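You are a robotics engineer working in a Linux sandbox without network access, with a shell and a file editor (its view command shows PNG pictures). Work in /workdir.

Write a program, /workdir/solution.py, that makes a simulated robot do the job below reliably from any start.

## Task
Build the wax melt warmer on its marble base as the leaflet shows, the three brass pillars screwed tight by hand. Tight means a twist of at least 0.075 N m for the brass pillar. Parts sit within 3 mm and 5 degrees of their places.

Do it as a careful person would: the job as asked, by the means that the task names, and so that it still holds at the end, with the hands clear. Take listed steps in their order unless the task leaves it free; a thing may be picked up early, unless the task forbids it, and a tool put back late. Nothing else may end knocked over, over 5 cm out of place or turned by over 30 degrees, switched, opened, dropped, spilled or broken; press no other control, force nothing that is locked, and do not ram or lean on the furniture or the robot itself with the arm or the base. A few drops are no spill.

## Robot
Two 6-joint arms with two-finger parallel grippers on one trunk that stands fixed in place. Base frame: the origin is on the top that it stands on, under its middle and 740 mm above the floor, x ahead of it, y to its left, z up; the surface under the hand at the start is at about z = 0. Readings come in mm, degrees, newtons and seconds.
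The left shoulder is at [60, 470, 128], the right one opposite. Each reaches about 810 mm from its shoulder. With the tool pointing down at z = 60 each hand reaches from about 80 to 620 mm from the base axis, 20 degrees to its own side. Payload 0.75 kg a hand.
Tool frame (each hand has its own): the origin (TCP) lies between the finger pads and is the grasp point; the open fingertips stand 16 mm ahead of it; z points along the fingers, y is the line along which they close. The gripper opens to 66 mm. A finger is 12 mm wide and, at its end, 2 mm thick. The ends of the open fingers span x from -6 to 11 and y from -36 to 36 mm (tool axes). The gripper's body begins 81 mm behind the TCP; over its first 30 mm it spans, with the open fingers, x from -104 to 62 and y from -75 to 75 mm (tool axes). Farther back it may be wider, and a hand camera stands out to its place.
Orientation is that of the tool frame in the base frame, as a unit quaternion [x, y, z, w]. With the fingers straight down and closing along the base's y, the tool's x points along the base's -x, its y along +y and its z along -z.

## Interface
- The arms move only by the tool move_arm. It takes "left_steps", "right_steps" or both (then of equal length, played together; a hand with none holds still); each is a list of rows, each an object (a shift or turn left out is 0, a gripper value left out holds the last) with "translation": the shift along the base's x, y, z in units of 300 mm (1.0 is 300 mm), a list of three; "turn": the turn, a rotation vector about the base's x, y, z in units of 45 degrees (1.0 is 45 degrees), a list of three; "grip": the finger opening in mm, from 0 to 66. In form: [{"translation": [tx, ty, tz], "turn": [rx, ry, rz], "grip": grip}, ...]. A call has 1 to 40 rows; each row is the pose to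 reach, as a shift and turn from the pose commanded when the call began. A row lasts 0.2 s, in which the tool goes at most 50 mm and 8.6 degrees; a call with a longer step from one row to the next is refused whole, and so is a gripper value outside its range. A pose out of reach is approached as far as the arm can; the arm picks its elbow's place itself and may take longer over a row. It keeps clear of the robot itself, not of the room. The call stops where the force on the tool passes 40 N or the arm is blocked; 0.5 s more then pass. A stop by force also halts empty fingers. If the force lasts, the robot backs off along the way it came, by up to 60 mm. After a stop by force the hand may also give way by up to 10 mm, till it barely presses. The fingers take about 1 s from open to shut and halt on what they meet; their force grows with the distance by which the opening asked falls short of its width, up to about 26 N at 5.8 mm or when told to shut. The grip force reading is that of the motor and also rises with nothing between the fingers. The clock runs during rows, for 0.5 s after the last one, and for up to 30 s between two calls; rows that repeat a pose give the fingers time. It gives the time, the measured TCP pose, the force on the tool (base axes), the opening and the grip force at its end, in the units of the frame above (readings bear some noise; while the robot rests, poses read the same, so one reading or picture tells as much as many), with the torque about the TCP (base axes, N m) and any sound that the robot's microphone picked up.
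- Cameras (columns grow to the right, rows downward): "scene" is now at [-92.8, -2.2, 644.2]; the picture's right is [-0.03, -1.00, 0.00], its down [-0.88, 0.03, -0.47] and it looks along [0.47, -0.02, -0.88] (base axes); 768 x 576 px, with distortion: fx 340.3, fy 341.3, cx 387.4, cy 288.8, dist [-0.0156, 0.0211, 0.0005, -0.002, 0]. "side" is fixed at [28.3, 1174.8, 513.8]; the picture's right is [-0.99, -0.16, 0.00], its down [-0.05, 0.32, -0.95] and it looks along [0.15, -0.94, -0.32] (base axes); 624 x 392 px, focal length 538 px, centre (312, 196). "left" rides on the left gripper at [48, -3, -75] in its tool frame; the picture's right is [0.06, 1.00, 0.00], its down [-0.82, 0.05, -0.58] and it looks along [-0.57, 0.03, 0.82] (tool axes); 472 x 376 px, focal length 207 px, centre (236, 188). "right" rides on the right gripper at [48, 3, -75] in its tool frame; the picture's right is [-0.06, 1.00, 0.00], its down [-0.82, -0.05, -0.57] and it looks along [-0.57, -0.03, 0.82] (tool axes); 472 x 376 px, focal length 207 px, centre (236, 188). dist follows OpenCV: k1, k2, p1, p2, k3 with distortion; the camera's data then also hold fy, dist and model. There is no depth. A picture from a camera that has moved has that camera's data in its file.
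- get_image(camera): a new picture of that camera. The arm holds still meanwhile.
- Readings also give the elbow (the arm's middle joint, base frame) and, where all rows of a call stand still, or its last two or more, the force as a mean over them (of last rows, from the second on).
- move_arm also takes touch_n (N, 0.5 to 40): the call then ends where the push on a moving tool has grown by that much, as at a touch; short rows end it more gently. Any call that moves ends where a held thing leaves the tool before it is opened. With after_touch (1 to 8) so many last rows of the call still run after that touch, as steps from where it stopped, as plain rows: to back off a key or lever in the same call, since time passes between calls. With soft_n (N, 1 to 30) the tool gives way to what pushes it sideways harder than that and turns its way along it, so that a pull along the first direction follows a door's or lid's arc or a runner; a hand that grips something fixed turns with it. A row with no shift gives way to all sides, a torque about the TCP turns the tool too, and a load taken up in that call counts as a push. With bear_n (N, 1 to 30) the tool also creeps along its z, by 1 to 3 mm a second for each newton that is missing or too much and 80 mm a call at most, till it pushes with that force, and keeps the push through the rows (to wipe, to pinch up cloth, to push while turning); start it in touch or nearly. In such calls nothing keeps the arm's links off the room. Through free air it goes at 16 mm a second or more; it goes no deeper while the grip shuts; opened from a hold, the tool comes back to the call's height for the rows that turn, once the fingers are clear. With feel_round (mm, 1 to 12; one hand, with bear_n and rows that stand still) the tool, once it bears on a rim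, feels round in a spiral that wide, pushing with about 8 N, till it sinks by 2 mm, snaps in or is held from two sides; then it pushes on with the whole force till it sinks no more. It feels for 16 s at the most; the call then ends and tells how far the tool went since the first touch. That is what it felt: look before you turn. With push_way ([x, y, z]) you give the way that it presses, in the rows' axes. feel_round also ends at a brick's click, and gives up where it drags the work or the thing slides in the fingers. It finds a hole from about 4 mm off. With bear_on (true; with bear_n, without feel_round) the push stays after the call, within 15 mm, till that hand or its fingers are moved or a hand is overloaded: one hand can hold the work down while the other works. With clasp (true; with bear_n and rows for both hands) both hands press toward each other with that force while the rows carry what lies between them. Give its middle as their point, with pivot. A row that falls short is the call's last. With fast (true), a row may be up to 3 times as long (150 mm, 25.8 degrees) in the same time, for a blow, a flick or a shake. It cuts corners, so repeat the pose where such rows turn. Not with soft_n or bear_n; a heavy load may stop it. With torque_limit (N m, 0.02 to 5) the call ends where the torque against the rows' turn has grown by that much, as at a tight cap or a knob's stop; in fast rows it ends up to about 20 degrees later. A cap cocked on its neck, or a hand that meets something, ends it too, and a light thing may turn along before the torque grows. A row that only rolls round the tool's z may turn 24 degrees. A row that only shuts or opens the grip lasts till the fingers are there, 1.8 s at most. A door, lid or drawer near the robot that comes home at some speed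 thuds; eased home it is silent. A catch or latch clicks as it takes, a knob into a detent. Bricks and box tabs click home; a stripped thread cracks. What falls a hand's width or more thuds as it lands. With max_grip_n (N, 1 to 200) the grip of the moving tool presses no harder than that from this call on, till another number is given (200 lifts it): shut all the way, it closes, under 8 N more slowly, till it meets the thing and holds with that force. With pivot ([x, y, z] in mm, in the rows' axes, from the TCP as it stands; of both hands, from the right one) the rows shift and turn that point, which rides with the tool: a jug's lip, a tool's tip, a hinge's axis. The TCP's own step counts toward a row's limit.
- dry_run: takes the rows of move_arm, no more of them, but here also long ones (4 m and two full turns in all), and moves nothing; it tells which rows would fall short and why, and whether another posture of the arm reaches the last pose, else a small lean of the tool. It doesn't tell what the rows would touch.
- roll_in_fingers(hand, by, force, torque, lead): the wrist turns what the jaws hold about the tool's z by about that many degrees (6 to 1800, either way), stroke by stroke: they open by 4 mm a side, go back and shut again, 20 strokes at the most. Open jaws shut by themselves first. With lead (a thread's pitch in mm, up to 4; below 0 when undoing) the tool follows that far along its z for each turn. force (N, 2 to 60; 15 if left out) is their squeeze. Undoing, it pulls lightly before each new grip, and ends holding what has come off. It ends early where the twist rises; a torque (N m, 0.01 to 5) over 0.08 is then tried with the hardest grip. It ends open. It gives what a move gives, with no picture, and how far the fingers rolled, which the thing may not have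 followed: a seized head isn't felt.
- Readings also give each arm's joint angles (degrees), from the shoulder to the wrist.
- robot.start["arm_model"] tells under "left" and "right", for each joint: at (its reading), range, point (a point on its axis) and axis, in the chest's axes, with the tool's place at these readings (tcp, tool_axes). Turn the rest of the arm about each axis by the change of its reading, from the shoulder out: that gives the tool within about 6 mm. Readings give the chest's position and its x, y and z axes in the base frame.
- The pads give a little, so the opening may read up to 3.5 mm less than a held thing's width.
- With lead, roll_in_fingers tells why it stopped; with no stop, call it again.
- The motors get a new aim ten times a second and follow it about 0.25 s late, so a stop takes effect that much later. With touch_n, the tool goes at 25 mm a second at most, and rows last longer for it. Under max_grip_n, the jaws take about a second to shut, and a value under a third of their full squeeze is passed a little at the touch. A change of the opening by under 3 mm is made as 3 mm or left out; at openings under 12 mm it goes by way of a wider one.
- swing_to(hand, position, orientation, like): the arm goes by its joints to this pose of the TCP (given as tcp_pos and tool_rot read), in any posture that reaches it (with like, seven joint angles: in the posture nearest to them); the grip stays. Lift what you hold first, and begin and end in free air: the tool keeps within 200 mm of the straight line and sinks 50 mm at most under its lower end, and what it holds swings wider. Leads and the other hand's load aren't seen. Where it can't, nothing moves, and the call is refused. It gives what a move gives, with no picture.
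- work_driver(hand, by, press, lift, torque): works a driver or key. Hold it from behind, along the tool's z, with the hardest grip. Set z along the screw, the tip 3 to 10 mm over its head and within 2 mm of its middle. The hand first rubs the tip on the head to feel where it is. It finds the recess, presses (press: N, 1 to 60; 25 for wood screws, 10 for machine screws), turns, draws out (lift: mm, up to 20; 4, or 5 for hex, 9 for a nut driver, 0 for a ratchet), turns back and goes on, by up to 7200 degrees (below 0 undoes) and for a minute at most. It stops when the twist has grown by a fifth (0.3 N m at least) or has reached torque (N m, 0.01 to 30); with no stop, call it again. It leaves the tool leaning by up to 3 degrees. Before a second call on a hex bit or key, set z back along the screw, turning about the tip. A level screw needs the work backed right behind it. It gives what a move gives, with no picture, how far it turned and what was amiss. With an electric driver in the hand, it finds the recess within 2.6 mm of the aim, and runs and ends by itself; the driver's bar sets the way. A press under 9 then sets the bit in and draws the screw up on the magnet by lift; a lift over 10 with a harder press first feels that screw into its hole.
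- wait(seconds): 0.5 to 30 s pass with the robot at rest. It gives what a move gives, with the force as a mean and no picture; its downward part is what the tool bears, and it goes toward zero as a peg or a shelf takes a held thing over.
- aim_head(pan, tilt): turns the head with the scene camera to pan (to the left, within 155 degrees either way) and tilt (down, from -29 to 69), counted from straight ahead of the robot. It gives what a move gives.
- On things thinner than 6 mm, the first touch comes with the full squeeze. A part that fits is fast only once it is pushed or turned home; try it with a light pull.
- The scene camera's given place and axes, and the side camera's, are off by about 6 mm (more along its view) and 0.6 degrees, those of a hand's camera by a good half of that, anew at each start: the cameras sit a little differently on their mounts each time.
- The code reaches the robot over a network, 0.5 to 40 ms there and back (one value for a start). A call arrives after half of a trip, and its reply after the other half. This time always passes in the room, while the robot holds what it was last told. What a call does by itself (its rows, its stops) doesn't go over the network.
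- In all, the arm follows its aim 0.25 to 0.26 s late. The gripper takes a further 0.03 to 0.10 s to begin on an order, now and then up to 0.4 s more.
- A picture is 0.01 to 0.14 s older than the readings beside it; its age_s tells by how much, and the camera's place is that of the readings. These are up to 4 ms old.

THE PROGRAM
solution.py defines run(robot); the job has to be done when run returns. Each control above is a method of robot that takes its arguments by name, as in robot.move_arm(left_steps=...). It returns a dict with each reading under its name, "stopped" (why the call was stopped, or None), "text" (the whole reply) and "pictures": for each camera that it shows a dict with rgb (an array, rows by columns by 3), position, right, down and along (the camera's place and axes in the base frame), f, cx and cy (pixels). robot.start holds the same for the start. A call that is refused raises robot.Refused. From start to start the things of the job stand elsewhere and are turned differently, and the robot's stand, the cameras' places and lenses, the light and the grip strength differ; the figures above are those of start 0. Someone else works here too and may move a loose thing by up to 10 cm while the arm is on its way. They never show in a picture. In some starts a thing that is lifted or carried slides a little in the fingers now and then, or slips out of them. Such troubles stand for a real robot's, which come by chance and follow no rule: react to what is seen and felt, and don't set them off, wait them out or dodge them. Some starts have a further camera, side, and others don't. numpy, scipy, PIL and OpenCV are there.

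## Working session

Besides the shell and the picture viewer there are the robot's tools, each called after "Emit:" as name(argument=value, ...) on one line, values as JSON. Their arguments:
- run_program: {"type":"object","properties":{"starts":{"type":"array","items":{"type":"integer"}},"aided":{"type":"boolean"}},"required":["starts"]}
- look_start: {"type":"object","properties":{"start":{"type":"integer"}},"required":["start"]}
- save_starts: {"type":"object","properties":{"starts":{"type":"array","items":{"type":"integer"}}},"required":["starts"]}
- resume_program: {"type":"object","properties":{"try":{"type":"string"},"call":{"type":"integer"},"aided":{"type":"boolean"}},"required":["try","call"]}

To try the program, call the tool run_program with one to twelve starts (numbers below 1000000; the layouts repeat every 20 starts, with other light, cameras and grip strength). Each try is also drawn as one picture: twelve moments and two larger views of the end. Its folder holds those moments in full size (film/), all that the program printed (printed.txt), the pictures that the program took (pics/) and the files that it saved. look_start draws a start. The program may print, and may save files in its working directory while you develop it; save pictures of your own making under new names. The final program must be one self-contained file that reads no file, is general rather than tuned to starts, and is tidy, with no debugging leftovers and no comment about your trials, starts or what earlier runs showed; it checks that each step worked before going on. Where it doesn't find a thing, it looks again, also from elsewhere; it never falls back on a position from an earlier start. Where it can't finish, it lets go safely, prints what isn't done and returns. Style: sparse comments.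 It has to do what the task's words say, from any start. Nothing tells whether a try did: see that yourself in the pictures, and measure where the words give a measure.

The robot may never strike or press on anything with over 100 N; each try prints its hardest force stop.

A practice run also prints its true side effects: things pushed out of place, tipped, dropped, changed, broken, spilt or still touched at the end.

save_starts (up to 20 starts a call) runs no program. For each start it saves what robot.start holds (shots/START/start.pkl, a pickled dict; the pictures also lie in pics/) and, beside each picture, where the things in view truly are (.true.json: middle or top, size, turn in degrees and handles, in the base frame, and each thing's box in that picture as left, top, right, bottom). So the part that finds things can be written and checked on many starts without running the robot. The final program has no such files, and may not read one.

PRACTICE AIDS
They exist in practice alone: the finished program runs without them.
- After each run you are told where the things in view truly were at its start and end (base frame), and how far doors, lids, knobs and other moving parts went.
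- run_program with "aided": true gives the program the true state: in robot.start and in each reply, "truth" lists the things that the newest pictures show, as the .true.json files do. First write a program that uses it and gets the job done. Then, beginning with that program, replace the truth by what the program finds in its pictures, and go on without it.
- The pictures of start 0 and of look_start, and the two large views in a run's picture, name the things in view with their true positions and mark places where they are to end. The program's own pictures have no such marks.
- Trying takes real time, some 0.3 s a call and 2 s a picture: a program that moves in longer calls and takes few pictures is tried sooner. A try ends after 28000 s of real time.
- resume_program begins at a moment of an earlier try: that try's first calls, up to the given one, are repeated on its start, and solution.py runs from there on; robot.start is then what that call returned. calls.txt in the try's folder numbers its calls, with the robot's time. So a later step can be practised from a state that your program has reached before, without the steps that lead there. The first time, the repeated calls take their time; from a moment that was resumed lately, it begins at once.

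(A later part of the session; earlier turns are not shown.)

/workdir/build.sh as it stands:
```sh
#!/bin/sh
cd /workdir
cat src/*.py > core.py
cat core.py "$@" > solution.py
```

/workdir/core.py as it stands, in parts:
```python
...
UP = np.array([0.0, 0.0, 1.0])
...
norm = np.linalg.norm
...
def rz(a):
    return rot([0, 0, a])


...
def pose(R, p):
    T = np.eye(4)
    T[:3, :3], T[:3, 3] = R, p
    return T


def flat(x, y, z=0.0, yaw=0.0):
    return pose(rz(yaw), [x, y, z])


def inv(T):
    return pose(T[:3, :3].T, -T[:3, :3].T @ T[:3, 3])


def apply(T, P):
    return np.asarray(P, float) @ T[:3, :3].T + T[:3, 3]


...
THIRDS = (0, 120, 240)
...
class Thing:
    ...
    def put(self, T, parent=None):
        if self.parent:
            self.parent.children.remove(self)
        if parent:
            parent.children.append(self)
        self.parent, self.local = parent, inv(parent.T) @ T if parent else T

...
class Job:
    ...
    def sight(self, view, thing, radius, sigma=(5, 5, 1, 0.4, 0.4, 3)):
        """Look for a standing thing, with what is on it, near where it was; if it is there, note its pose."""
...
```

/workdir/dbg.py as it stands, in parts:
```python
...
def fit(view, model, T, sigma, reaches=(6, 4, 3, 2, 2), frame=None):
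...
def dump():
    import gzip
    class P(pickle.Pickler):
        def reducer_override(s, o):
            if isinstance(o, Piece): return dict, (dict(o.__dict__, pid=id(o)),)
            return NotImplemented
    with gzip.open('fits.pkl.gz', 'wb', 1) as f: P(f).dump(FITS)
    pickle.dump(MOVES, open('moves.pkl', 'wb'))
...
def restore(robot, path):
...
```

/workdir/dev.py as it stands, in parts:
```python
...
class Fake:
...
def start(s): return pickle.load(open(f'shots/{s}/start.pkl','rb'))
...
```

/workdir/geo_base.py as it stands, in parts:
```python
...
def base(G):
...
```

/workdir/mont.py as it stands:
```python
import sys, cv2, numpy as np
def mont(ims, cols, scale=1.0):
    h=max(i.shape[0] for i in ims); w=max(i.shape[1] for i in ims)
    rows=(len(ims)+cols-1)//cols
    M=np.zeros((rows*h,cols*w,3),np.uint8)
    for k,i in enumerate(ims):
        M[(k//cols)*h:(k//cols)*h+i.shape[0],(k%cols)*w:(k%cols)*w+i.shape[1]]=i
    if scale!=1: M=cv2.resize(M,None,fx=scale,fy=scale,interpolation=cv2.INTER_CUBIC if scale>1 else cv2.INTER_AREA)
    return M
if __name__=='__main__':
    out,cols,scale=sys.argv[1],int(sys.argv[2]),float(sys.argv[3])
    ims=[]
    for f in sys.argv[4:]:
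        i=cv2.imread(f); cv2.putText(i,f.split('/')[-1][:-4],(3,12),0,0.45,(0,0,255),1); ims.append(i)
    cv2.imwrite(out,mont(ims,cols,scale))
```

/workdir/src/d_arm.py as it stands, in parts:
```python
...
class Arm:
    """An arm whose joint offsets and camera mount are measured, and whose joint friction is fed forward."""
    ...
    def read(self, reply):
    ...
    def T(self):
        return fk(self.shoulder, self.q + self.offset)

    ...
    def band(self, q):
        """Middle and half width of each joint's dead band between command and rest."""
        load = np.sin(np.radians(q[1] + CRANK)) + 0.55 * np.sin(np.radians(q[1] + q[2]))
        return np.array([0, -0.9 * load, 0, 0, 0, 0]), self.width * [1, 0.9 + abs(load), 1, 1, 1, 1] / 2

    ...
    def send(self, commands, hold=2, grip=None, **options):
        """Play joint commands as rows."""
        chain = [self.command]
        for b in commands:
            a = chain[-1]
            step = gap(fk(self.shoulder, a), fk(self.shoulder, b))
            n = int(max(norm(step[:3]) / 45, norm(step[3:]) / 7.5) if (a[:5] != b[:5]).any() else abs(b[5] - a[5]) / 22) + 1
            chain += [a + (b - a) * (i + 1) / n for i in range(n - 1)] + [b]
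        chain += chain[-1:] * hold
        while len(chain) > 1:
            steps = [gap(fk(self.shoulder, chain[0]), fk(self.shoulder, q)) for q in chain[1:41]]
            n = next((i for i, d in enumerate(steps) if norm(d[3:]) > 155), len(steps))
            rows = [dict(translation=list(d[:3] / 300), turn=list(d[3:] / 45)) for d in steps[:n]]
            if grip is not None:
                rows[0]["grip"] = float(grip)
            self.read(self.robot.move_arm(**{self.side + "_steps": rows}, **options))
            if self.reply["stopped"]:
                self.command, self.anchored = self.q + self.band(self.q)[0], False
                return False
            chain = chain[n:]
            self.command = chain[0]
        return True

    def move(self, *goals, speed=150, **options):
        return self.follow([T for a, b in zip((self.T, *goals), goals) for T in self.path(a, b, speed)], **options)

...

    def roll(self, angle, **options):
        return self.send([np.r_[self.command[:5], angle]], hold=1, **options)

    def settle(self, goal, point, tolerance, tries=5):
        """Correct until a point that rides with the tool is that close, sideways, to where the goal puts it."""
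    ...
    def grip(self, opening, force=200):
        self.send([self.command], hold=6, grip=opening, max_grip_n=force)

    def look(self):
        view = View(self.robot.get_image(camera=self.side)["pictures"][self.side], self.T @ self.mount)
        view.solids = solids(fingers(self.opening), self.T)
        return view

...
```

View /workdir/v/a.png

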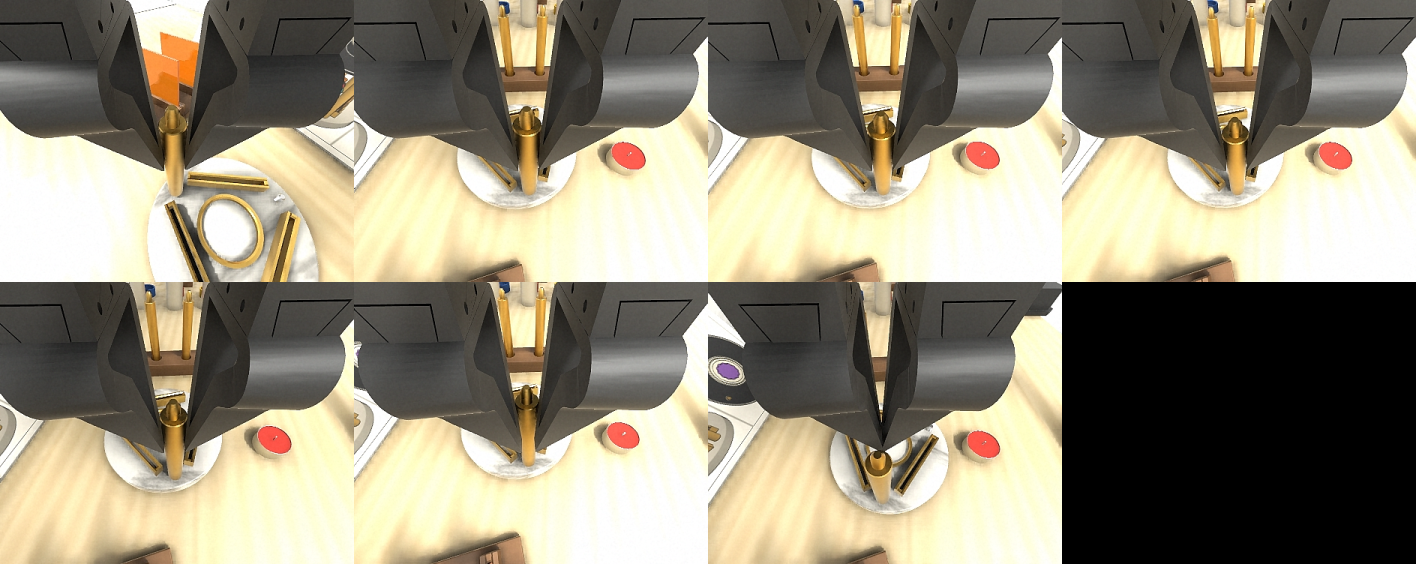

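```bash
cd /workdir && cat > t7.py <<'EOF'
from dev import *
import sys
M=pickle.load(open(glob.glob(f'runs/{sys.argv[1]}*/moves.pkl')[0],'rb'))
a=Arm(Fake(start(0)),'left')
for m in M[:60]:
    c=m['commands'][-1]; mid,half=a.band(m['q'])
    d=np.diff(np.vstack([m['c0'],m['commands']]),axis=0)
    way=[int(np.sign(next((x for x in d[::-1,j] if abs(x)>1e-9),0))) for j in range(6)]
    print(m['side'][0],m['who'][:7].ljust(7),'q',m['q'].round(0),'c-q-mid',c-m['q']-mid,way,'half1 %.2f'%half[1])
EOF
python t7.py 013
```

```text
l park    q [  5. -24. 108.  -0.  96.   0.] c-q-mid [ 0.2  -0.99  0.13  0.06  0.14  0.15] [1, -1, 1, 0, 1, 1] half1 0.62
r park    q [ -5. -23. 108.  -0.  96.   0.] c-q-mid [-0.53 -1.16  0.37  0.01 -0.47 -0.45] [-1, -1, 1, -1, -1, -1] half1 0.62
l cross   q [-63.  41.  35.   0. 102.   0.] c-q-mid [-0.12  1.04 -1.19 -0.1   0.28  0.05] [-1, 1, -1, 1, 1, 0] half1 1.11
l cross   q [-61.  48.  30.  -2. 104.  81.] c-q-mid [ 0.15  0.79 -0.72 -0.24  0.32  0.33] [1, 1, -1, -1, 1, 1] half1 1.15
l cross   q [-64.  47.  31.  -1. 104. -81.] c-q-mid [-0.12 -1.13 -0.68 -0.07  0.07 -0.17] [-1, 1, 1, 1, -1, -1] half1 1.14
l cross   q [-62.  19.  80.  -2.  83.  -1.] c-q-mid [ 0.06 -1.46  0.04  0.   -0.2   0.05] [1, -1, 1, -1, -1, 1] half1 0.97
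l cross   q [-63.  46.  36.  -2.  99.  -2.] c-q-mid [-0.16  0.73 -0.59  0.37  0.06 -0.47] [-1, 1, -1, 1, 1, -1] half1 1.14
l cross   q [  5. -24. 108.  -1.  98.  -2.] c-q-mid [-0.05 -1.23  0.2   0.1   0.11 -0.07] [1, -1, 1, 1, 1, -1] half1 0.61
r cross   q [60. 32. 52.  0. 97. -0.] c-q-mid [-0.02  0.53 -0.37  0.11  0.02 -0.13] [1, 1, -1, 1, 1, -1] half1 1.06
r cross   q [59. 32. 58.  4. 92. 83.] c-q-mid [-0.09  0.66  0.26  0.07 -0.34  0.19] [-1, -1, 1, 1, -1, 1] half1 1.07
r cross   q [ 57.  32.  58.   4.  93. -79.] c-q-mid [-0.23  0.53 -0.47  0.09  0.   -0.09] [-1, -1, -1, 1, 1, -1] half1 1.07
r cross   q [58. 10. 93.  4. 80.  2.] c-q-mid [ 0.19 -1.47  0.23  0.02 -0.3   0.41] [1, -1, 1, -1, -1, 1] half1 0.90
r cross   q [59. 33. 60.  4. 90.  2.] c-q-mid [ 0.02  0.65 -0.33  0.04 -0.17  0.  ] [1, 1, -1, -1, 1, 1] half1 1.07
r cross   q [42. 20. 76.  4. 86. 15.] c-q-mid [-0.09  0.36  0.42  0.05 -0.53  0.26] [-1, 1, 1, -1, -1, 1] half1 0.98
r pick    q [42. 23. 85.  4. 74. 16.] c-q-mid [ 0.2   0.77  0.11  0.05 -0.48  0.39] [1, 1, 1, 0, -1, 1] half1 0.99
r settle  q [42. 23. 85.  4. 74. 16.] c-q-mid [-0.14  0.72 -0.64  0.07 -0.1   0.25] [-1, 1, -1, 0, 1, 1] half1 0.99
r run     q [42. 24. 85.  4. 74. 16.] c-q-mid [-0.11  0.51 -0.4   0.04 -0.26  0.15] [0, 0, 0, 0, 0, 0] half1 1.00
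r pick    q [42. 23. 83.  4. 78. 16.] c-q-mid [-0.02 -1.86 -0.68 -0.02  0.05  0.15] [0, -1, -1, 0, 1, 0] half1 0.99
r cross   q [63. 44. 40.  4. 98.  8.] c-q-mid [ 0.11 -1.76 -0.28  0.01  0.02  0.06] [1, -1, 1, -1, -1, -1] half1 1.14
r place   q [63. 44. 44.  4. 95.  8.] c-q-mid [-0.18 -1.84 -0.11  0.   -0.1  -0.05] [-1, -1, 1, 1, -1, -1] half1 1.14
r place   q [63. 43. 46.  4. 94.  8.] c-q-mid [ 0.02 -1.72 -0.41  0.04 -0.06  0.33] [1, -1, 1, -1, -1, 1] half1 1.13
r settle  q [63. 44. 45.  4. 94.  8.] c-q-mid [-0.2   0.54 -0.56  0.19  0.    0.31] [-1, 1, -1, 1, 0, 1] half1 1.13
r settle  q [63. 44. 45.  4. 94.  8.] c-q-mid [ 0.16  0.52 -0.01 -0.05  0.29  0.11] [1, -1, 1, -1, 1, 0] half1 1.13
r settle  q [63. 44. 45.  4. 94.  8.] c-q-mid [ 0.1   0.45 -0.65  0.08 -0.2  -0.11] [0, 1, -1, -1, 0, -1] half1 1.13
r settle  q [63. 44. 45.  4. 94.  8.] c-q-mid [-0.15 -1.81  0.28  0.14 -0.62 -0.03] [-1, -1, 1, 1, -1, -1] half1 1.13
r settle  q [63. 44. 45.  4. 94.  8.] c-q-mid [-0.14 -1.84  0.36 -0.2  -0.89  0.25] [0, -1, 1, -1, -1, 1] half1 1.13
r place   q [63. 43. 48.  4. 91.  8.] c-q-mid [-0.19 -1.56  0.56 -0.43 -0.9   0.25] [0, -1, 1, -1, -1, 0] half1 1.13
r <module q [63. 43. 48.  4. 91. 50.] c-q-mid [-0.22 -1.28  0.01 -0.24 -0.35  0.5 ] [0, 0, 0, 0, 0, 1] half1 1.13
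r <module q [ 63.  43.  48.   4.  90. 150.] c-q-mid [-0.19 -1.06 -0.26 -0.03 -0.12  0.4 ] [0, 0, 0, 0, 0, 1] half1 1.13
r <module q [ 63.  43.  48.   4.  90. 150.] c-q-mid [-0.1  -1.04 -0.21 -0.04 -0.09  0.3 ] [0, 0, 0, 0, 0, 0] half1 1.13
r <module q [  63.   43.   48.    4.   90. -150.] c-q-mid [-0.1  -0.93 -0.35  0.06  0.06 -0.3 ] [0, 0, 0, 0, 0, -1] half1 1.13
r <module q [  63.   43.   48.    4.   90. -150.] c-q-mid [-0.23 -0.9  -0.33 -0.01 -0.13  0.1 ] [0, 0, 0, 0, 0, 0] half1 1.13
r <module q [ 63.  43.  48.   4.  90. -50.] c-q-mid [-0.22 -0.92 -0.29 -0.05 -0.08  0.4 ] [0, 0, 0, 0, 0, 1] half1 1.13
r <module q [63. 43. 49.  4. 90. 50.] c-q-mid [-0.18 -0.88 -0.38 -0.03 -0.03  0.4 ] [0, 0, 0, 0, 0, 1] half1 1.13
r <module q [ 63.  43.  49.   4.  90. 149.] c-q-mid [-0.18 -0.85 -0.57 -0.13  0.26  0.6 ] [0, 0, 0, 0, 0, 1] half1 1.13
r <module q [ 63.  43.  49.   4.  90. 150.] c-q-mid [-0.15 -0.85 -0.46 -0.12  0.07  0.5 ] [0, 0, 0, 0, 0, 0] half1 1.13
r <module q [  63.   43.   48.    4.   91. -150.] c-q-mid [-0.14 -0.77  0.01  0.05 -0.35 -0.3 ] [0, 0, 0, 0, 0, -1] half1 1.13
r <module q [  63.   42.   48.    4.   90. -150.] c-q-mid [-0.22 -0.73 -0.06 -0.04 -0.14 -0.2 ] [0, 0, 0, 0, 0, 0] half1 1.13
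r <module q [ 63.  42.  48.   4.  90. -51.] c-q-mid [-0.15 -0.74 -0.05 -0.02 -0.22  0.6 ] [0, 0, 0, 0, 0, 1] half1 1.13
r <module q [63. 42. 48.  4. 90. 50.] c-q-mid [-0.17 -0.7  -0.08 -0.12 -0.23  0.5 ] [0, 0, 0, 0, 0, 1] half1 1.13
r <module q [ 63.  42.  48.   4.  90. 149.] c-q-mid [-0.18 -0.67 -0.21 -0.13  0.02  0.6 ] [0, 0, 0, 0, 0, 1] half1 1.13
r <module q [ 63.  42.  49.   4.  90. 150.] c-q-mid [-0.15 -0.64 -0.66 -0.12  0.25  0.5 ] [0, 0, 0, 0, 0, 0] half1 1.13
r <module q [  63.   42.   49.    4.   90. -150.] c-q-mid [-0.12 -0.51 -0.82  0.06  0.18 -0.2 ] [0, 0, 0, 0, 0, -1] half1 1.13
r <module q [  63.   42.   49.    4.   90. -150.] c-q-mid [-0.29 -0.54 -0.65 -0.03 -0.03 -0.2 ] [0, 0, 0, 0, 0, 0] half1 1.13
r <module q [ 63.  42.  49.   4.  90. -51.] c-q-mid [-0.32 -0.53 -0.67 -0.25  0.15  0.6 ] [0, 0, 0, 0, 0, 1] half1 1.13
r <module q [63. 42. 49.  4. 90. 50.] c-q-mid [-0.19 -0.51 -0.57 -0.13 -0.26  0.4 ] [0, 0, 0, 0, 0, 1] half1 1.13
r <module q [ 63.  42.  49.   4.  90. 150.] c-q-mid [-0.05 -0.54 -0.54  0.08 -0.22  0.4 ] [0, 0, 0, 0, 0, 1] half1 1.13
r <module q [ 63.  42.  48.   4.  90. 150.] c-q-mid [-0.05 -0.55 -0.14  0.08 -0.32  0.1 ] [0, 0, 0, 0, 0, 0] half1 1.13
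r <module q [  63.   42.   48.    4.   90. -150.] c-q-mid [-0.04 -0.47 -0.26  0.08 -0.22 -0.3 ] [0, 0, 0, 0, 0, -1] half1 1.13
r <module q [  63.   42.   48.    4.   90. -150.] c-q-mid [-0.19 -0.46 -0.29  0.07 -0.06  0.  ] [0, 0, 0, 0, 0, 0] half1 1.13
r <module q [ 63.  42.  48.   4.  90. -51.] c-q-mid [-0.25 -0.41 -0.34  0.08  0.16  0.7 ] [0, 0, 0, 0, 0, 1] half1 1.13
r <module q [63. 42. 48.  4. 90. 50.] c-q-mid [-0.25 -0.44 -0.25 -0.12 -0.13  0.5 ] [0, 0, 0, 0, 0, 1] half1 1.13
r <module q [ 63.  42.  48.   4.  90. 150.] c-q-mid [-0.5  -0.37 -0.29 -0.44  0.54  0.5 ] [0, 0, 0, 0, 0, 1] half1 1.13
r <module q [ 63.  42.  49.   4.  90. 150.] c-q-mid [-0.23 -0.35 -0.39 -0.11  0.33  0.  ] [0, 0, 0, 0, 0, 0] half1 1.13
r <module q [  63.   42.   48.    3.   90. -150.] c-q-mid [-0.17 -0.34 -0.17  0.18 -0.15 -0.2 ] [0, 0, 0, 0, 0, -1] half1 1.13
r <module q [  63.   42.   48.    4.   90. -150.] c-q-mid [ 0.18 -0.36 -0.15  0.06 -0.22  0.1 ] [0, 0, 0, 0, 0, 0] half1 1.13
r <module q [ 62.  42.  48.   3.  91. -52.] c-q-mid [ 0.78 -0.33 -0.16  0.56 -0.55  1.5 ] [0, 0, 0, 0, 0, 1] half1 1.13
r <module q [63. 42. 48.  3. 91. 50.] c-q-mid [-0.37  0.01  0.53  0.31 -0.68  0.2 ] [0, 0, 0, 0, 0, 1] half1 1.13
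r <module q [ 63.  42.  47.   3.  92. 150.] c-q-mid [-0.38 -0.06  1.21 -0.09 -1.25  0.2 ] [0, 0, 0, 0, 0, 1] half1 1.13
r <module q [ 63.  42.  47.   3.  92. 150.] c-q-mid [-0.37 -0.11  1.32 -0.09 -1.28  0.  ] [0, 0, 0, 0, 0, 0] half1 1.13
```

```bash
cd /workdir && python - <<'EOF'
s=open('src/d_arm.py').read()
s=s.replace('''    def roll(self, angle, **options):
        return self.send([np.r_[self.command[:5], angle]], hold=1, **options)
''','''    def roll(self, angle, step=22.0, **options):
        angles = np.linspace(self.command[5], angle, int(abs(angle - self.command[5]) / step) + 2)[1:]
        return self.send([np.r_[self.command[:5], a] for a in angles], hold=0, **options)

    def relax(self, press=0.0, **options):
        """Command the middle of the dead bands, so that shaking leaves the arm where it is; press leans it downward."""
        slack = self.band(self.q)[1] * [0, press, 0, 0, 0, 0]
        command, self.slack = self.command - self.slack + slack, slack
        return self.send([command], **options)
''')
s=s.replace("else abs(b[5] - a[5]) / 22) + 1","else abs(b[5] - a[5]) / 23) + 1")
open('src/d_arm.py','w').write(s)
EOF
cat > e5.py <<'EOF'
VERBOSE=False
def tr(o):
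    return [(t['name'][:6],t['centre'],t['yaw'],t['tilt'],t['foot_top_z']) for t in o.get('truth') or [] if ('pillar' in t['name'] and 'block' not in t['name'] and t['centre'][2]>65) or 'base' in t['name']]
def run(robot):
    J=restore(robot,'/workdir/runs/013_start0/ck_placed.pkl'); robot=J.robot; arm=J.right
    try:
        def st(tag,img=False):
            r=arm.reply
            print(tag,r['time'],arm.T[:3,3],'roll %.1f lag %.1f'%(arm.q[5],arm.command[5]-arm.q[5]),r['right_wrist_torque'][2],arm.opening,r['stopped'] or '')
            if img: arm.look(); print('    ',tr(robot.last))
        arm.relax(0.5); st('start')
        for k in range(7):
            c=arm.command.copy()
            ok=arm.roll(150,22 if k<3 else 6,torque_limit=0.12); st('end',True)
            if not ok:
                print(arm.reply['text'][-500:])
            arm.grip(24)
            if not ok:
                arm.send([np.r_[c[:5],arm.command[5]]])
            arm.roll(-150 if k<4 else 60)
            arm.grip(0); st(' shut')
    finally: dump()
EOF
./build.sh dbg.py e5.py
```

```text
(no output)
```

Emit:
resume_program(try="013_start0", call=47, aided=true)

```text
start 0: the program ran to its end; ended at 195 s after 44 calls; force stops 0; side effects: none; picture: runs/014_start0/film.png
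truly, at the start (base frame, mm): marble warmer base middle [308.0, -23.0, 15.0], turned -100.0 degrees; teal tealight holder middle [176.0, 288.0, 13.0], turned 151.0 degrees; red night light middle [179.0, -16.0, 11.0], turned -87.0 degrees; amber pane middle [302.0, 141.0, 48.0], turned -72.0 degrees; amber pane middle [350.0, 157.0, 48.0], turned -72.0 degrees; amber pane middle [397.0, 173.0, 48.0], turned -72.0 degrees; black top plate middle [121.0, -243.0, 9.0], turned -70.0 degrees; white melt dish middle [482.0, -301.0, 11.0], turned -11.0 degrees; purple wax melt middle [301.0, 278.0, 10.0], turned 155.0 degrees; brass pillar middle [286.0, -165.0, 59.0], turned -84.0 degrees; brass pillar middle [336.0, -159.0, 59.0], turned -84.0 degrees; brass pillar middle [386.0, -154.0, 59.0], turned -84.0 degrees; pane stand middle [350.0, 157.0, 12.0], turned -72.0 degrees; warmer leaflet middle [578.0, 63.0, 133.0], turned -94.0 degrees; pillar block middle [336.0, -159.0, 11.0], turned -84.0 degrees; medium mould tube middle [323.0, -430.0, 40.0], turned -90.0 degrees
truly, at the end (base frame, mm): marble warmer base middle [304.0, 10.0, 15.0], turned -106.0 degrees; teal tealight holder middle [176.0, 288.0, 13.0], turned 151.0 degrees; red night light middle [179.0, -16.0, 11.0], turned -87.0 degrees; amber pane middle [302.0, 141.0, 48.0], turned -72.0 degrees; amber pane middle [350.0, 157.0, 48.0], turned -72.0 degrees; amber pane middle [397.0, 173.0, 48.0], turned -72.0 degrees; black top plate middle [121.0, -243.0, 9.0], turned -70.0 degrees; white melt dish middle [482.0, -301.0, 11.0], turned -11.0 degrees; purple wax melt middle [301.0, 278.0, 10.0], turned 155.0 degrees; brass pillar middle [286.0, -165.0, 59.0], turned -84.0 degrees; brass pillar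 middle [336.0, -160.0, 59.0], turned -84.0 degrees; brass pillar middle [290.0, 64.0, 71.0], turned -49.0 degrees; pane stand middle [350.0, 157.0, 12.0], turned -72.0 degrees; pillar block middle [336.0, -160.0, 11.0], turned -84.0 degrees; warmer leaflet middle [578.0, 63.0, 133.0], turned -94.0 degrees; green tape gun middle [212.0, 707.0, 29.0], turned 6.0 degrees
start 107.6 [295.5  30.   95.9] roll 8.2 lag 0.1 0.01 13.1 
end 109.8 [295.7  30.   95.6] roll 149.6 lag 0.4 0.03 13.0 
     [('marble', [308.0, -22.0, 15.0], -101.0, 0, [0.0, 30.0]), ('brass ', [290.0, 31.0, 73.0], 162.0, 0, [21.0, 126.0])]
 shut 117.8 [296.2  30.7  95.3] roll -149.8 lag -0.2 -0.03 13.1 
end 121.7 [295.2  31.4  94.6] roll 149.1 lag 0.9 0.05 13.1 
     [('marble', [307.0, -21.0, 15.0], -101.0, 0, [0.0, 30.0]), ('brass ', [290.0, 32.0, 72.0], -138.0, 0, [20.0, 125.0])]
 shut 129.9 [296.   31.3  94.7] roll -149.9 lag -0.1 0.01 13.0 
end 133.7 [294.4  31.2  94.3] roll 149.2 lag 0.8 0.0 13.1 
     [('marble', [307.0, -21.0, 15.0], -101.0, 0, [0.0, 30.0]), ('brass ', [289.0, 31.0, 72.0], -75.0, 0, [19.0, 124.0])]
 shut 141.8 [295.4  31.1  94.4] roll -149.8 lag -0.2 -0.03 13.1 
end 153.1 [292.9  31.4  94.4] roll 149.7 lag 0.3 0.01 13.0 
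     [('marble', [306.0, -21.0, 15.0], -101.0, 0, [0.0, 31.0]), ('brass ', [287.0, 31.0, 71.0], -10.0, 0, [19.0, 124.0])]
 shut 161.3 [294.6  31.6  95. ] roll -150.0 lag 0.0 -0.03 13.1 
end 168.2 [298.7  27.9  94.8] roll -37.3 lag 0.0 0.01 0.0 stopped in row 20 (right hand): the held thing left the tool; the commanded pose is now the measured one
     [('marble', [298.0, -8.0, 16.0], -107.0, 1, [0.0, 32.0]), ('brass ', [286.0, 47.0, 71.0], -51.0, 1, [18.0, 123.0])]
e: [-2.7, -5.1, 0.4]
right_wrist_torque: [0.24, -0.11, 0.01]
right_opening: 0.0
right_gripper_force: 20.2
right_joint angles: [62.9, 43.3, 0.0, 48.0, 3.5, 90.8, -37.3]
right_elbow: [173.1, -247.9, 306.0]
right joints allow a turn about the tool's z of: [210.0, -130.0]
chest position: [0.3, 0.0, 128.2]
chest axes: [[1.0, 0.0, 0.0], [0.0, 1.0, 0.0], [0.0, 0.0, 1.0]]
head pan, tilt: [-1.9, 61.9]
stopped in row 20 (right hand): the held thing left the tool; the commanded pose is now the measured one
 shut 175.2 [290.3  34.4  99.1] roll 59.6 lag 0.4 0.08 0.0 
end 178.9 [295.2  32.  102.7] roll 149.6 lag 0.4 -0.04 0.0 
     [('marble', [302.0, -1.0, 15.0], -118.0, 0, [0.0, 30.0]), ('brass ', [300.0, 54.0, 71.0], -61.0, 0, [18.0, 123.0])]
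 shut 185.1 [298.8  32.3 100.7] roll 60.4 lag -0.4 0.0 0.0 
end 188.8 [296.5  32.4 102.1] roll 149.7 lag 0.3 -0.02 0.0 
     [('marble', [304.0, 8.0, 15.0], -107.0, 0, [0.0, 30.0]), ('brass ', [291.0, 63.0, 71.0], -50.0, 0, [18.0, 123.0])]
 shut 194.7 [299.3  32.4 100.4] roll 60.1 lag -0.1 0.03 0.0
```

```bash
cd /workdir; cat runs/014_start0/printed.txt | head -30 | cut -c1-220
```

```text
start 107.6 [295.5  30.   95.9] roll 8.2 lag 0.1 0.01 13.1 
end 109.8 [295.7  30.   95.6] roll 149.6 lag 0.4 0.03 13.0 
     [('marble', [308.0, -22.0, 15.0], -101.0, 0, [0.0, 30.0]), ('brass ', [290.0, 31.0, 73.0], 162.0, 0, [21.0, 126.0])]
 shut 117.8 [296.2  30.7  95.3] roll -149.8 lag -0.2 -0.03 13.1 
end 121.7 [295.2  31.4  94.6] roll 149.1 lag 0.9 0.05 13.1 
     [('marble', [307.0, -21.0, 15.0], -101.0, 0, [0.0, 30.0]), ('brass ', [290.0, 32.0, 72.0], -138.0, 0, [20.0, 125.0])]
 shut 129.9 [296.   31.3  94.7] roll -149.9 lag -0.1 0.01 13.0 
end 133.7 [294.4  31.2  94.3] roll 149.2 lag 0.8 0.0 13.1 
     [('marble', [307.0, -21.0, 15.0], -101.0, 0, [0.0, 30.0]), ('brass ', [289.0, 31.0, 72.0], -75.0, 0, [19.0, 124.0])]
 shut 141.8 [295.4  31.1  94.4] roll -149.8 lag -0.2 -0.03 13.1 
end 153.1 [292.9  31.4  94.4] roll 149.7 lag 0.3 0.01 13.0 
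     [('marble', [306.0, -21.0, 15.0], -101.0, 0, [0.0, 31.0]), ('brass ', [287.0, 31.0, 71.0], -10.0, 0, [19.0, 124.0])]
 shut 161.3 [294.6  31.6  95. ] roll -150.0 lag 0.0 -0.03 13.1 
end 168.2 [298.7  27.9  94.8] roll -37.3 lag 0.0 0.01 0.0 stopped in row 20 (right hand): the held thing left the tool; the commanded pose is now the measured one
     [('marble', [298.0, -8.0, 16.0], -107.0, 1, [0.0, 32.0]), ('brass ', [286.0, 47.0, 71.0], -51.0, 1, [18.0, 123.0])]
e: [-2.7, -5.1, 0.4]
right_wrist_torque: [0.24, -0.11, 0.01]
right_opening: 0.0
right_gripper_force: 20.2
right_joint angles: [62.9, 43.3, 0.0, 48.0, 3.5, 90.8, -37.3]
right_elbow: [173.1, -247.9, 306.0]
right joints allow a turn about the tool's z of: [210.0, -130.0]
chest position: [0.3, 0.0, 128.2]
chest axes: [[1.0, 0.0, 0.0], [0.0, 1.0, 0.0], [0.0, 0.0, 1.0]]
head pan, tilt: [-1.9, 61.9]
stopped in row 20 (right hand): the held thing left the tool; the commanded pose is now the measured one
 shut 175.2 [290.3  34.4  99.1] roll 59.6 lag 0.4 0.08 0.0 
end 178.9 [295.2  32.  102.7] roll 149.6 lag 0.4 -0.04 0.0 
     [('marble', [302.0, -1.0, 15.0], -118.0, 0, [0.0, 30.0]), ('brass ', [300.0, 54.0, 71.0], -61.0, 0, [18.0, 123.0])]
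 shut 185.1 [298.8  32.3 100.7] roll 60.4 lag -0.4 0.0 0.0 
```

```bash
cd /workdir && sed -n '/^7[0-9]/p' runs/014_start0/calls.txt | tr '\n' ';'; cat > e6.py <<'EOF'
VERBOSE=False
def tr(o):
    return [(t['centre'],t['yaw'],t['tilt']) for t in o.get('truth') or [] if ('pillar' in t['name'] and 'block' not in t['name'] and t['centre'][2]>65) or 'base' in t['name']]
def run(robot):
    J=restore(robot,'/workdir/runs/013_start0/ck_placed.pkl'); robot=J.robot; arm=J.right
    arm.read(robot.start)
    M=[m for m in pickle.load(open('/workdir/runs/014_start0/moves.pkl','rb')) if m['t']<=robot.start['time']+0.01]
    arm.command=M[-1]['commands'][-1]
    try:
        def st(tag,img=False):
            r=arm.reply
            if img: arm.look()
            print(tag,r['time'],arm.T[:3,3],'roll %.1f lag %.2f'%(arm.q[5],arm.command[5]-arm.q[5]),r['right_wrist_torque'],arm.opening,r['stopped'] or '',tr(robot.last) if img else '')
        st('start',True)
        for k,to in enumerate([-125]+list(range(-121,-80,3))):
            ok=arm.roll(to,3); st('',k%2==0)
    finally: dump()
EOF
./build.sh dbg.py e6.py; grep -n "161.3" runs/014_start0/calls.txt
```

```text
70 153.1 s move_arm;71 153.1 s get_image;72 155.2 s move_arm;73 157.1 s move_arm;74 159.0 s move_arm;75 161.3 s move_arm;76 168.2 s move_arm;77 168.2 s get_image;78 170.5 s move_arm;79 171.6 s move_arm;75:75 161.3 s move_arm
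```

Emit:
resume_program(try="014_start0", call=75, aided=true)

```text
start 0: the program ran to its end; ended at 177 s after 24 calls; force stops 0; side effects: melt pillar is still touched; picture: runs/015_start0/film.png
truly, at the start (base frame, mm): marble warmer base middle [308.0, -23.0, 15.0], turned -100.0 degrees; teal tealight holder middle [176.0, 288.0, 13.0], turned 151.0 degrees; red night light middle [179.0, -16.0, 11.0], turned -87.0 degrees; amber pane middle [302.0, 141.0, 48.0], turned -72.0 degrees; amber pane middle [350.0, 157.0, 48.0], turned -72.0 degrees; amber pane middle [397.0, 173.0, 48.0], turned -72.0 degrees; black top plate middle [121.0, -243.0, 9.0], turned -70.0 degrees; white melt dish middle [482.0, -301.0, 11.0], turned -11.0 degrees; purple wax melt middle [301.0, 278.0, 10.0], turned 155.0 degrees; brass pillar middle [286.0, -165.0, 59.0], turned -84.0 degrees; brass pillar middle [336.0, -159.0, 59.0], turned -84.0 degrees; brass pillar middle [386.0, -154.0, 59.0], turned -84.0 degrees; pane stand middle [350.0, 157.0, 12.0], turned -72.0 degrees; warmer leaflet middle [578.0, 63.0, 133.0], turned -94.0 degrees; pillar block middle [336.0, -159.0, 11.0], turned -84.0 degrees; medium mould tube middle [323.0, -430.0, 40.0], turned -90.0 degrees
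truly, at the end (base frame, mm): marble warmer base middle [306.0, -21.0, 15.0], turned -101.0 degrees; teal tealight holder middle [176.0, 288.0, 13.0], turned 151.0 degrees; red night light middle [179.0, -16.0, 11.0], turned -87.0 degrees; amber pane middle [302.0, 141.0, 48.0], turned -72.0 degrees; amber pane middle [350.0, 157.0, 48.0], turned -72.0 degrees; amber pane middle [397.0, 173.0, 48.0], turned -72.0 degrees; black top plate middle [121.0, -243.0, 9.0], turned -70.0 degrees; white melt dish middle [482.0, -301.0, 11.0], turned -11.0 degrees; purple wax melt middle [301.0, 278.0, 10.0], turned 155.0 degrees; brass pillar middle [286.0, -165.0, 59.0], turned -84.0 degrees; brass pillar middle [336.0, -160.0, 59.0], turned -84.0 degrees; brass pillar middle [287.0, 32.0, 71.0], turned -45.0 degrees; pane stand middle [350.0, 157.0, 12.0], turned -72.0 degrees; pillar block middle [336.0, -160.0, 11.0], turned -84.0 degrees; warmer leaflet middle [578.0, 63.0, 133.0], turned -94.0 degrees; green tape gun middle [212.0, 707.0, 29.0], turned 6.0 degrees
start 161.3 [294.5  31.7  94.7] roll -150.0 lag 0.00 [0.06, -0.07, -0.03] 13.1  [([306.0, -21.0, 15.0], -101.0, 0), ([287.0, 31.0, 71.0], -1.0, 0)]
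 163.7 [295.   31.   94.9] roll -125.7 lag 0.70 [0.08, -0.15, 0.02] 13.1  [([306.0, -21.0, 15.0], -101.0, 0), ([287.0, 31.0, 71.0], -25.0, 0)]
 164.6 [295.   30.8  94.9] roll -121.8 lag 0.80 [-0.21, -0.06, 0.06] 13.3  
 165.5 [295.   30.6  94.9] roll -118.6 lag 0.60 [-0.29, 0.03, 0.07] 13.1  [([306.0, -21.0, 15.0], -101.0, 0), ([287.0, 31.0, 71.0], -32.0, 0)]
 166.7 [295.   30.3  95. ] roll -115.3 lag 0.30 [-0.26, 0.18, 0.03] 13.1  
 167.6 [295.2  30.4  94.8] roll -112.6 lag 0.60 [-0.29, 0.05, 0.09] 13.1  [([306.0, -21.0, 15.0], -101.0, 0), ([287.0, 31.0, 71.0], -37.0, 0)]
 168.5 [295.3  30.4  94.7] roll -109.9 lag 0.90 [-0.08, -0.02, 0.08] 13.1  
 169.4 [295.5  30.4  94.7] roll -106.6 lag 0.60 [-0.14, -0.02, 0.1] 13.1  [([306.0, -21.0, 15.0], -101.0, 0), ([287.0, 32.0, 71.0], -41.0, 0)]
 170.4 [295.5  30.3  94.7] roll -103.7 lag 0.70 [-0.06, -0.06, 0.07] 13.1  
 171.3 [295.6  30.1  94.7] roll -100.8 lag 0.80 [0.05, -0.13, 0.14] 13.1  [([306.0, -21.0, 15.0], -101.0, 0), ([287.0, 32.0, 71.0], -43.0, 0)]
 172.2 [295.7  30.   94.7] roll -98.0 lag 1.00 [0.0, -0.11, 0.13] 13.1  
 173.1 [296.   29.8  94.7] roll -95.0 lag 1.00 [-0.01, -0.11, 0.1] 12.9  [([306.0, -21.0, 15.0], -101.0, 0), ([287.0, 32.0, 71.0], -46.0, 0)]
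 174.0 [296.4  29.4  94.7] roll -91.7 lag 0.70 [0.0, -0.13, 0.03] 12.7  
 174.9 [296.7  29.1  94.7] roll -88.7 lag 0.70 [0.0, -0.11, 0.04] 12.6  [([306.0, -21.0, 15.0], -101.0, 0), ([287.0, 32.0, 71.0], -46.0, 0)]
 175.9 [297.   28.9  94.7] roll -85.8 lag 0.80 [0.08, -0.05, 0.05] 12.5  
 176.8 [298.4  28.2  94.8] roll -82.6 lag 0.60 [-0.1, 0.03, 0.05] 11.6  [([306.0, -21.0, 15.0], -101.0, 0), ([287.0, 32.0, 71.0], -45.0, 0)]
```

```bash
cd /workdir && cat > e6.py <<'EOF'
VERBOSE=False
def tr(o):
    return [(t['centre'],t['yaw'],t['tilt']) for t in o.get('truth') or [] if ('pillar' in t['name'] and 'block' not in t['name'] and t['centre'][2]>65) or 'base' in t['name']]
def run(robot):
    J=restore(robot,'/workdir/runs/013_start0/ck_placed.pkl'); robot=J.robot; arm=J.right
    arm.read(robot.start)
    M=[m for m in pickle.load(open('/workdir/runs/014_start0/moves.pkl','rb')) if m['t']<=robot.start['time']+0.01]
    arm.command=M[-1]['commands'][-1]; arm.slack*=0
    P=arm.children[0]; P.put(J.base.T@flat(56,0,18),J.base)
    d=[norm(apply(J.base.T,rz(a)[:,0]*56)[:2]-arm.T[:2,3]) for a in THIRDS]; print(d)
    try:
        arm.grip(24); arm.roll(0)
        T0=arm.T
        for dx in (0,-2,-4,-6,2,4,6,8,10):
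            J.sight(arm.look(),J.base,4,(3,3,2,.6,.6,2))
            G=pose(T0[:3,:3],apply(P.T,UP*75)-T0[:3,0]*dx)
            arm.move(G,speed=40); arm.settle(G,G[:3,3],0.7,2)
            arm.grip(0,4); arm.grip(0,4); v=arm.look(); ok=J.sight(v,J.base,0,(3,3,2,.6,.6,2))
            T,sh,n=fit(v,P.model,P.T,[2,2,0.1,1,1,0.01])
            print(dx,ok,apply(inv(arm.T)@P.T,UP*75),apply(inv(arm.T)@T,UP*70),'%.2f'%sh,'open',arm.opening,arm.reply['right_gripper_force'],tr(robot.last))
            arm.grip(24)
    finally: dump()
EOF
./build.sh dbg.py e6.py
```

```text
(no output)
```

Emit:
resume_program(try="014_start0", call=75, aided=true)

```text
start 0: the program ran to its end; ended at 257 s after 65 calls; force stops 0; side effects: none; picture: runs/016_start0/film.png
truly, at the start (base frame, mm): marble warmer base middle [308.0, -23.0, 15.0], turned -100.0 degrees; teal tealight holder middle [176.0, 288.0, 13.0], turned 151.0 degrees; red night light middle [179.0, -16.0, 11.0], turned -87.0 degrees; amber pane middle [302.0, 141.0, 48.0], turned -72.0 degrees; amber pane middle [350.0, 157.0, 48.0], turned -72.0 degrees; amber pane middle [397.0, 173.0, 48.0], turned -72.0 degrees; black top plate middle [121.0, -243.0, 9.0], turned -70.0 degrees; white melt dish middle [482.0, -301.0, 11.0], turned -11.0 degrees; purple wax melt middle [301.0, 278.0, 10.0], turned 155.0 degrees; brass pillar middle [286.0, -165.0, 59.0], turned -84.0 degrees; brass pillar middle [336.0, -159.0, 59.0], turned -84.0 degrees; brass pillar middle [386.0, -154.0, 59.0], turned -84.0 degrees; pane stand middle [350.0, 157.0, 12.0], turned -72.0 degrees; warmer leaflet middle [578.0, 63.0, 133.0], turned -94.0 degrees; pillar block middle [336.0, -159.0, 11.0], turned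 -84.0 degrees; medium mould tube middle [323.0, -430.0, 40.0], turned -90.0 degrees
truly, at the end (base frame, mm): marble warmer base middle [306.0, -21.0, 15.0], turned -101.0 degrees; teal tealight holder middle [176.0, 288.0, 13.0], turned 151.0 degrees; red night light middle [179.0, -16.0, 11.0], turned -87.0 degrees; amber pane middle [302.0, 141.0, 48.0], turned -72.0 degrees; amber pane middle [350.0, 157.0, 48.0], turned -72.0 degrees; amber pane middle [397.0, 173.0, 48.0], turned -72.0 degrees; black top plate middle [121.0, -243.0, 9.0], turned -70.0 degrees; white melt dish middle [482.0, -301.0, 11.0], turned -11.0 degrees; purple wax melt middle [301.0, 278.0, 10.0], turned 155.0 degrees; brass pillar middle [286.0, -165.0, 59.0], turned -84.0 degrees; brass pillar middle [336.0, -160.0, 59.0], turned -84.0 degrees; brass pillar middle [287.0, 32.0, 71.0], turned -1.0 degrees; pane stand middle [350.0, 157.0, 12.0], turned -72.0 degrees; pillar block middle [336.0, -160.0, 11.0], turned -84.0 degrees; warmer leaflet middle [578.0, 63.0, 133.0], turned -94.0 degrees; green tape gun middle [212.0, 707.0, 29.0], turned 6.0 degrees
[np.float64(2.9312250867735803), np.float64(99.87234757993139), np.float64(98.9426276518905)]
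0 True [ 0.2 -0.5  3.2] [ 0.3 -0.1  8.2] 0.80 open 13.7 5.9 [([306.0, -21.0, 15.0], -101.0, 0), ([287.0, 32.0, 71.0], -1.0, 0)]
-2 True [-0.3 -0.6  3.8] [-0.4 -0.   8.8] 0.83 open 13.7 5.3 [([306.0, -21.0, 15.0], -101.0, 0), ([287.0, 32.0, 71.0], -1.0, 0)]
-4 True [-2.6 -0.3  3.3] [-3.  -0.2  8.3] 0.79 open 13.7 5.2 [([306.0, -21.0, 15.0], -101.0, 0), ([287.0, 32.0, 71.0], -1.0, 0)]
-6 True [-6.9 -0.6 -0.9] [-6.7  0.3  4.1] 0.87 open 11.8 2.7 [([306.0, -21.0, 15.0], -101.0, 0), ([287.0, 32.0, 71.0], -1.0, 0)]
2 True [ 2.6  0.  -0.2] [2.8 0.2 4.8] 0.86 open 13.7 5.2 [([306.0, -21.0, 15.0], -101.0, 0), ([287.0, 32.0, 71.0], -1.0, 0)]
4 True [3.6 0.1 0.2] [3.6 0.1 5.2] 0.93 open 13.7 5.4 [([306.0, -21.0, 15.0], -101.0, 0), ([287.0, 32.0, 71.0], -1.0, 0)]
6 True [6.1 0.1 0.2] [6.4 0.2 5.2] 0.77 open 13.7 5.4 [([306.0, -21.0, 15.0], -101.0, 0), ([287.0, 32.0, 71.0], -1.0, 0)]
8 True [ 8.3 -0.  -0. ] [8.3 0.4 5. ] 0.79 open 13.7 5.4 [([306.0, -21.0, 15.0], -101.0, 0), ([287.0, 32.0, 71.0], -1.0, 0)]
10 True [ 9.8 -0.1 -0.3] [9.7 0.3 4.7] 0.87 open 13.3 4.9 [([306.0, -21.0, 15.0], -101.0, 0), ([287.0, 32.0, 71.0], -1.0, 0)]
```

```bash
cd /workdir && python - <<'EOF'
s=open('e6.py').read()
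i=s.index("    try:")
s=s[:i]+'''    try:
        arm.grip(24); arm.roll(-40)
        T0=arm.T
        def centre(dx=2.0):
            J.sight(arm.look(),J.base,4,(3,3,2,.6,.6,2)); print('   ',tr(robot.last))
            G=pose(T0[:3,:3],apply(P.T,UP*75)-T0[:3,0]*dx)
            arm.move(G,speed=80); arm.settle(G,G[:3,3],0.7,2); arm.relax(0.3); arm.grip(0)
        for lim,step,by in ((0.05,15,90),(0.06,3,30),(0.08,3,30),(0.1,3,30),(0.12,3,30),(0.1,10,30)):
            centre(); r0=arm.q[5]; c=arm.command.copy(); x0=apply(inv(arm.T)@P.T,UP*75)
            ok=arm.roll(c[5]+by,step,torque_limit=lim)
            print(lim,step,'rolled %.1f'%(arm.q[5]-r0),x0,apply(inv(arm.T)@P.T,UP*75),arm.reply['right_wrist_torque'],arm.opening,arm.reply['stopped'])
            arm.grip(24)
        centre()
        o=robot.roll_in_fingers(hand='right',by=40,force=25,torque=0.1,lead=1.0); arm.read(o)
        print([l for l in o['text'].split('\\n') if not l.startswith(('left','right_','chest','head'))],[k for k in o if not k.startswith(('left','right'))])
        arm.look(); print(tr(robot.last))
    finally: dump()
'''
open('e6.py','w').write(s)
EOF
./build.sh dbg.py e6.py
```

```text
(no output)
```

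Emit:
resume_program(try="014_start0", call=75, aided=true)

```text
start 0: the program ran to its end; ended at 256 s after 53 calls; force stops 0; side effects: none; picture: runs/017_start0/film.png
truly, at the start (base frame, mm): marble warmer base middle [308.0, -23.0, 15.0], turned -100.0 degrees; teal tealight holder middle [176.0, 288.0, 13.0], turned 151.0 degrees; red night light middle [179.0, -16.0, 11.0], turned -87.0 degrees; amber pane middle [302.0, 141.0, 48.0], turned -72.0 degrees; amber pane middle [350.0, 157.0, 48.0], turned -72.0 degrees; amber pane middle [397.0, 173.0, 48.0], turned -72.0 degrees; black top plate middle [121.0, -243.0, 9.0], turned -70.0 degrees; white melt dish middle [482.0, -301.0, 11.0], turned -11.0 degrees; purple wax melt middle [301.0, 278.0, 10.0], turned 155.0 degrees; brass pillar middle [286.0, -165.0, 59.0], turned -84.0 degrees; brass pillar middle [336.0, -159.0, 59.0], turned -84.0 degrees; brass pillar middle [386.0, -154.0, 59.0], turned -84.0 degrees; pane stand middle [350.0, 157.0, 12.0], turned -72.0 degrees; warmer leaflet middle [578.0, 63.0, 133.0], turned -94.0 degrees; pillar block middle [336.0, -159.0, 11.0], turned -84.0 degrees; medium mould tube middle [323.0, -430.0, 40.0], turned -90.0 degrees
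truly, at the end (base frame, mm): marble warmer base middle [304.0, -21.0, 15.0], turned -100.0 degrees; teal tealight holder middle [176.0, 288.0, 13.0], turned 151.0 degrees; red night light middle [179.0, -16.0, 11.0], turned -87.0 degrees; amber pane middle [302.0, 141.0, 48.0], turned -72.0 degrees; amber pane middle [350.0, 157.0, 48.0], turned -72.0 degrees; amber pane middle [397.0, 173.0, 48.0], turned -72.0 degrees; black top plate middle [121.0, -243.0, 9.0], turned -70.0 degrees; white melt dish middle [482.0, -301.0, 11.0], turned -11.0 degrees; purple wax melt middle [301.0, 278.0, 10.0], turned 155.0 degrees; brass pillar middle [286.0, -165.0, 59.0], turned -84.0 degrees; brass pillar middle [336.0, -160.0, 59.0], turned -84.0 degrees; brass pillar middle [284.0, 31.0, 71.0], turned -49.0 degrees; pane stand middle [350.0, 157.0, 12.0], turned -72.0 degrees; pillar block middle [336.0, -160.0, 11.0], turned -84.0 degrees; warmer leaflet middle [578.0, 63.0, 133.0], turned -94.0 degrees; green tape gun middle [212.0, 707.0, 29.0], turned 6.0 degrees
[np.float64(2.9312250867735803), np.float64(99.87234757993139), np.float64(98.9426276518905)]
    [([306.0, -21.0, 15.0], -101.0, 0), ([287.0, 32.0, 71.0], -1.0, 0)]
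0.05 15 rolled 41.1 [ 1.4  0.  -2.3] [ 0.7 -0.5 -2. ] [0.06, -0.08, -0.06] 13.1 stopped in row 4 (right hand): the torque grew by the amount asked; the commanded pose is now the measured one
    [([305.0, -22.0, 15.0], -100.0, 0), ([286.0, 31.0, 71.0], -37.0, 0)]
0.06 3 rolled 2.4 [ 0.1 -0.8 -1.8] [ 0.1 -0.8 -1.8] [0.0, -0.04, -0.1] 13.1 stopped in row 3 (right hand): the torque grew by the amount asked; the commanded pose is now the measured one
    [([304.0, -22.0, 15.0], -100.0, 0), ([285.0, 31.0, 71.0], -40.0, 0)]
0.08 3 rolled 5.4 [ 1.4 -0.2 -0.7] [ 1.4 -0.5 -0.4] [0.08, -0.05, -0.11] 13.1 stopped in row 3 (right hand): the torque grew by the amount asked; the commanded pose is now the measured one
    [([304.0, -22.0, 15.0], -99.0, 0), ([284.0, 31.0, 71.0], -43.0, 0)]
0.1 3 rolled 10.6 [ 1.4  0.  -1.3] [ 1.4  0.1 -1.4] [-0.06, -0.03, -0.04] 13.1 stopped in row 5 (right hand): the torque grew by the amount asked; the commanded pose is now the measured one
    [([304.0, -22.0, 15.0], -99.0, 0), ([284.0, 31.0, 71.0], -46.0, 0)]
0.12 3 rolled 29.8 [ 2.   0.  -0.6] [ 1.2  0.  -0.2] [-0.19, 0.13, 0.09] 13.1 None
    [([304.0, -22.0, 15.0], -99.0, 0), ([284.0, 31.0, 71.0], -47.0, 0)]
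0.1 10 rolled 11.7 [ 2.1 -0.3  0.1] [ 1.6 -0.1  0.2] [0.13, -0.08, -0.1] 13.3 stopped in row 3 (right hand): the torque grew by the amount asked; the commanded pose is now the measured one
    [([304.0, -22.0, 15.0], -99.0, 0), ([284.0, 31.0, 71.0], -48.0, 0)]
['time: 255.7', 'fingers rolled: 0.0', 'strokes: 2', 'stopped: the twist at the wrist rose to the torque asked for'] ['stopped', 'text', 'time', 'chest position', 'chest axes', 'head pan, tilt', 'fingers rolled', 'strokes', 'truth', 'pictures']
[([304.0, -21.0, 15.0], -100.0, 0), ([284.0, 31.0, 71.0], -49.0, 0)]
```

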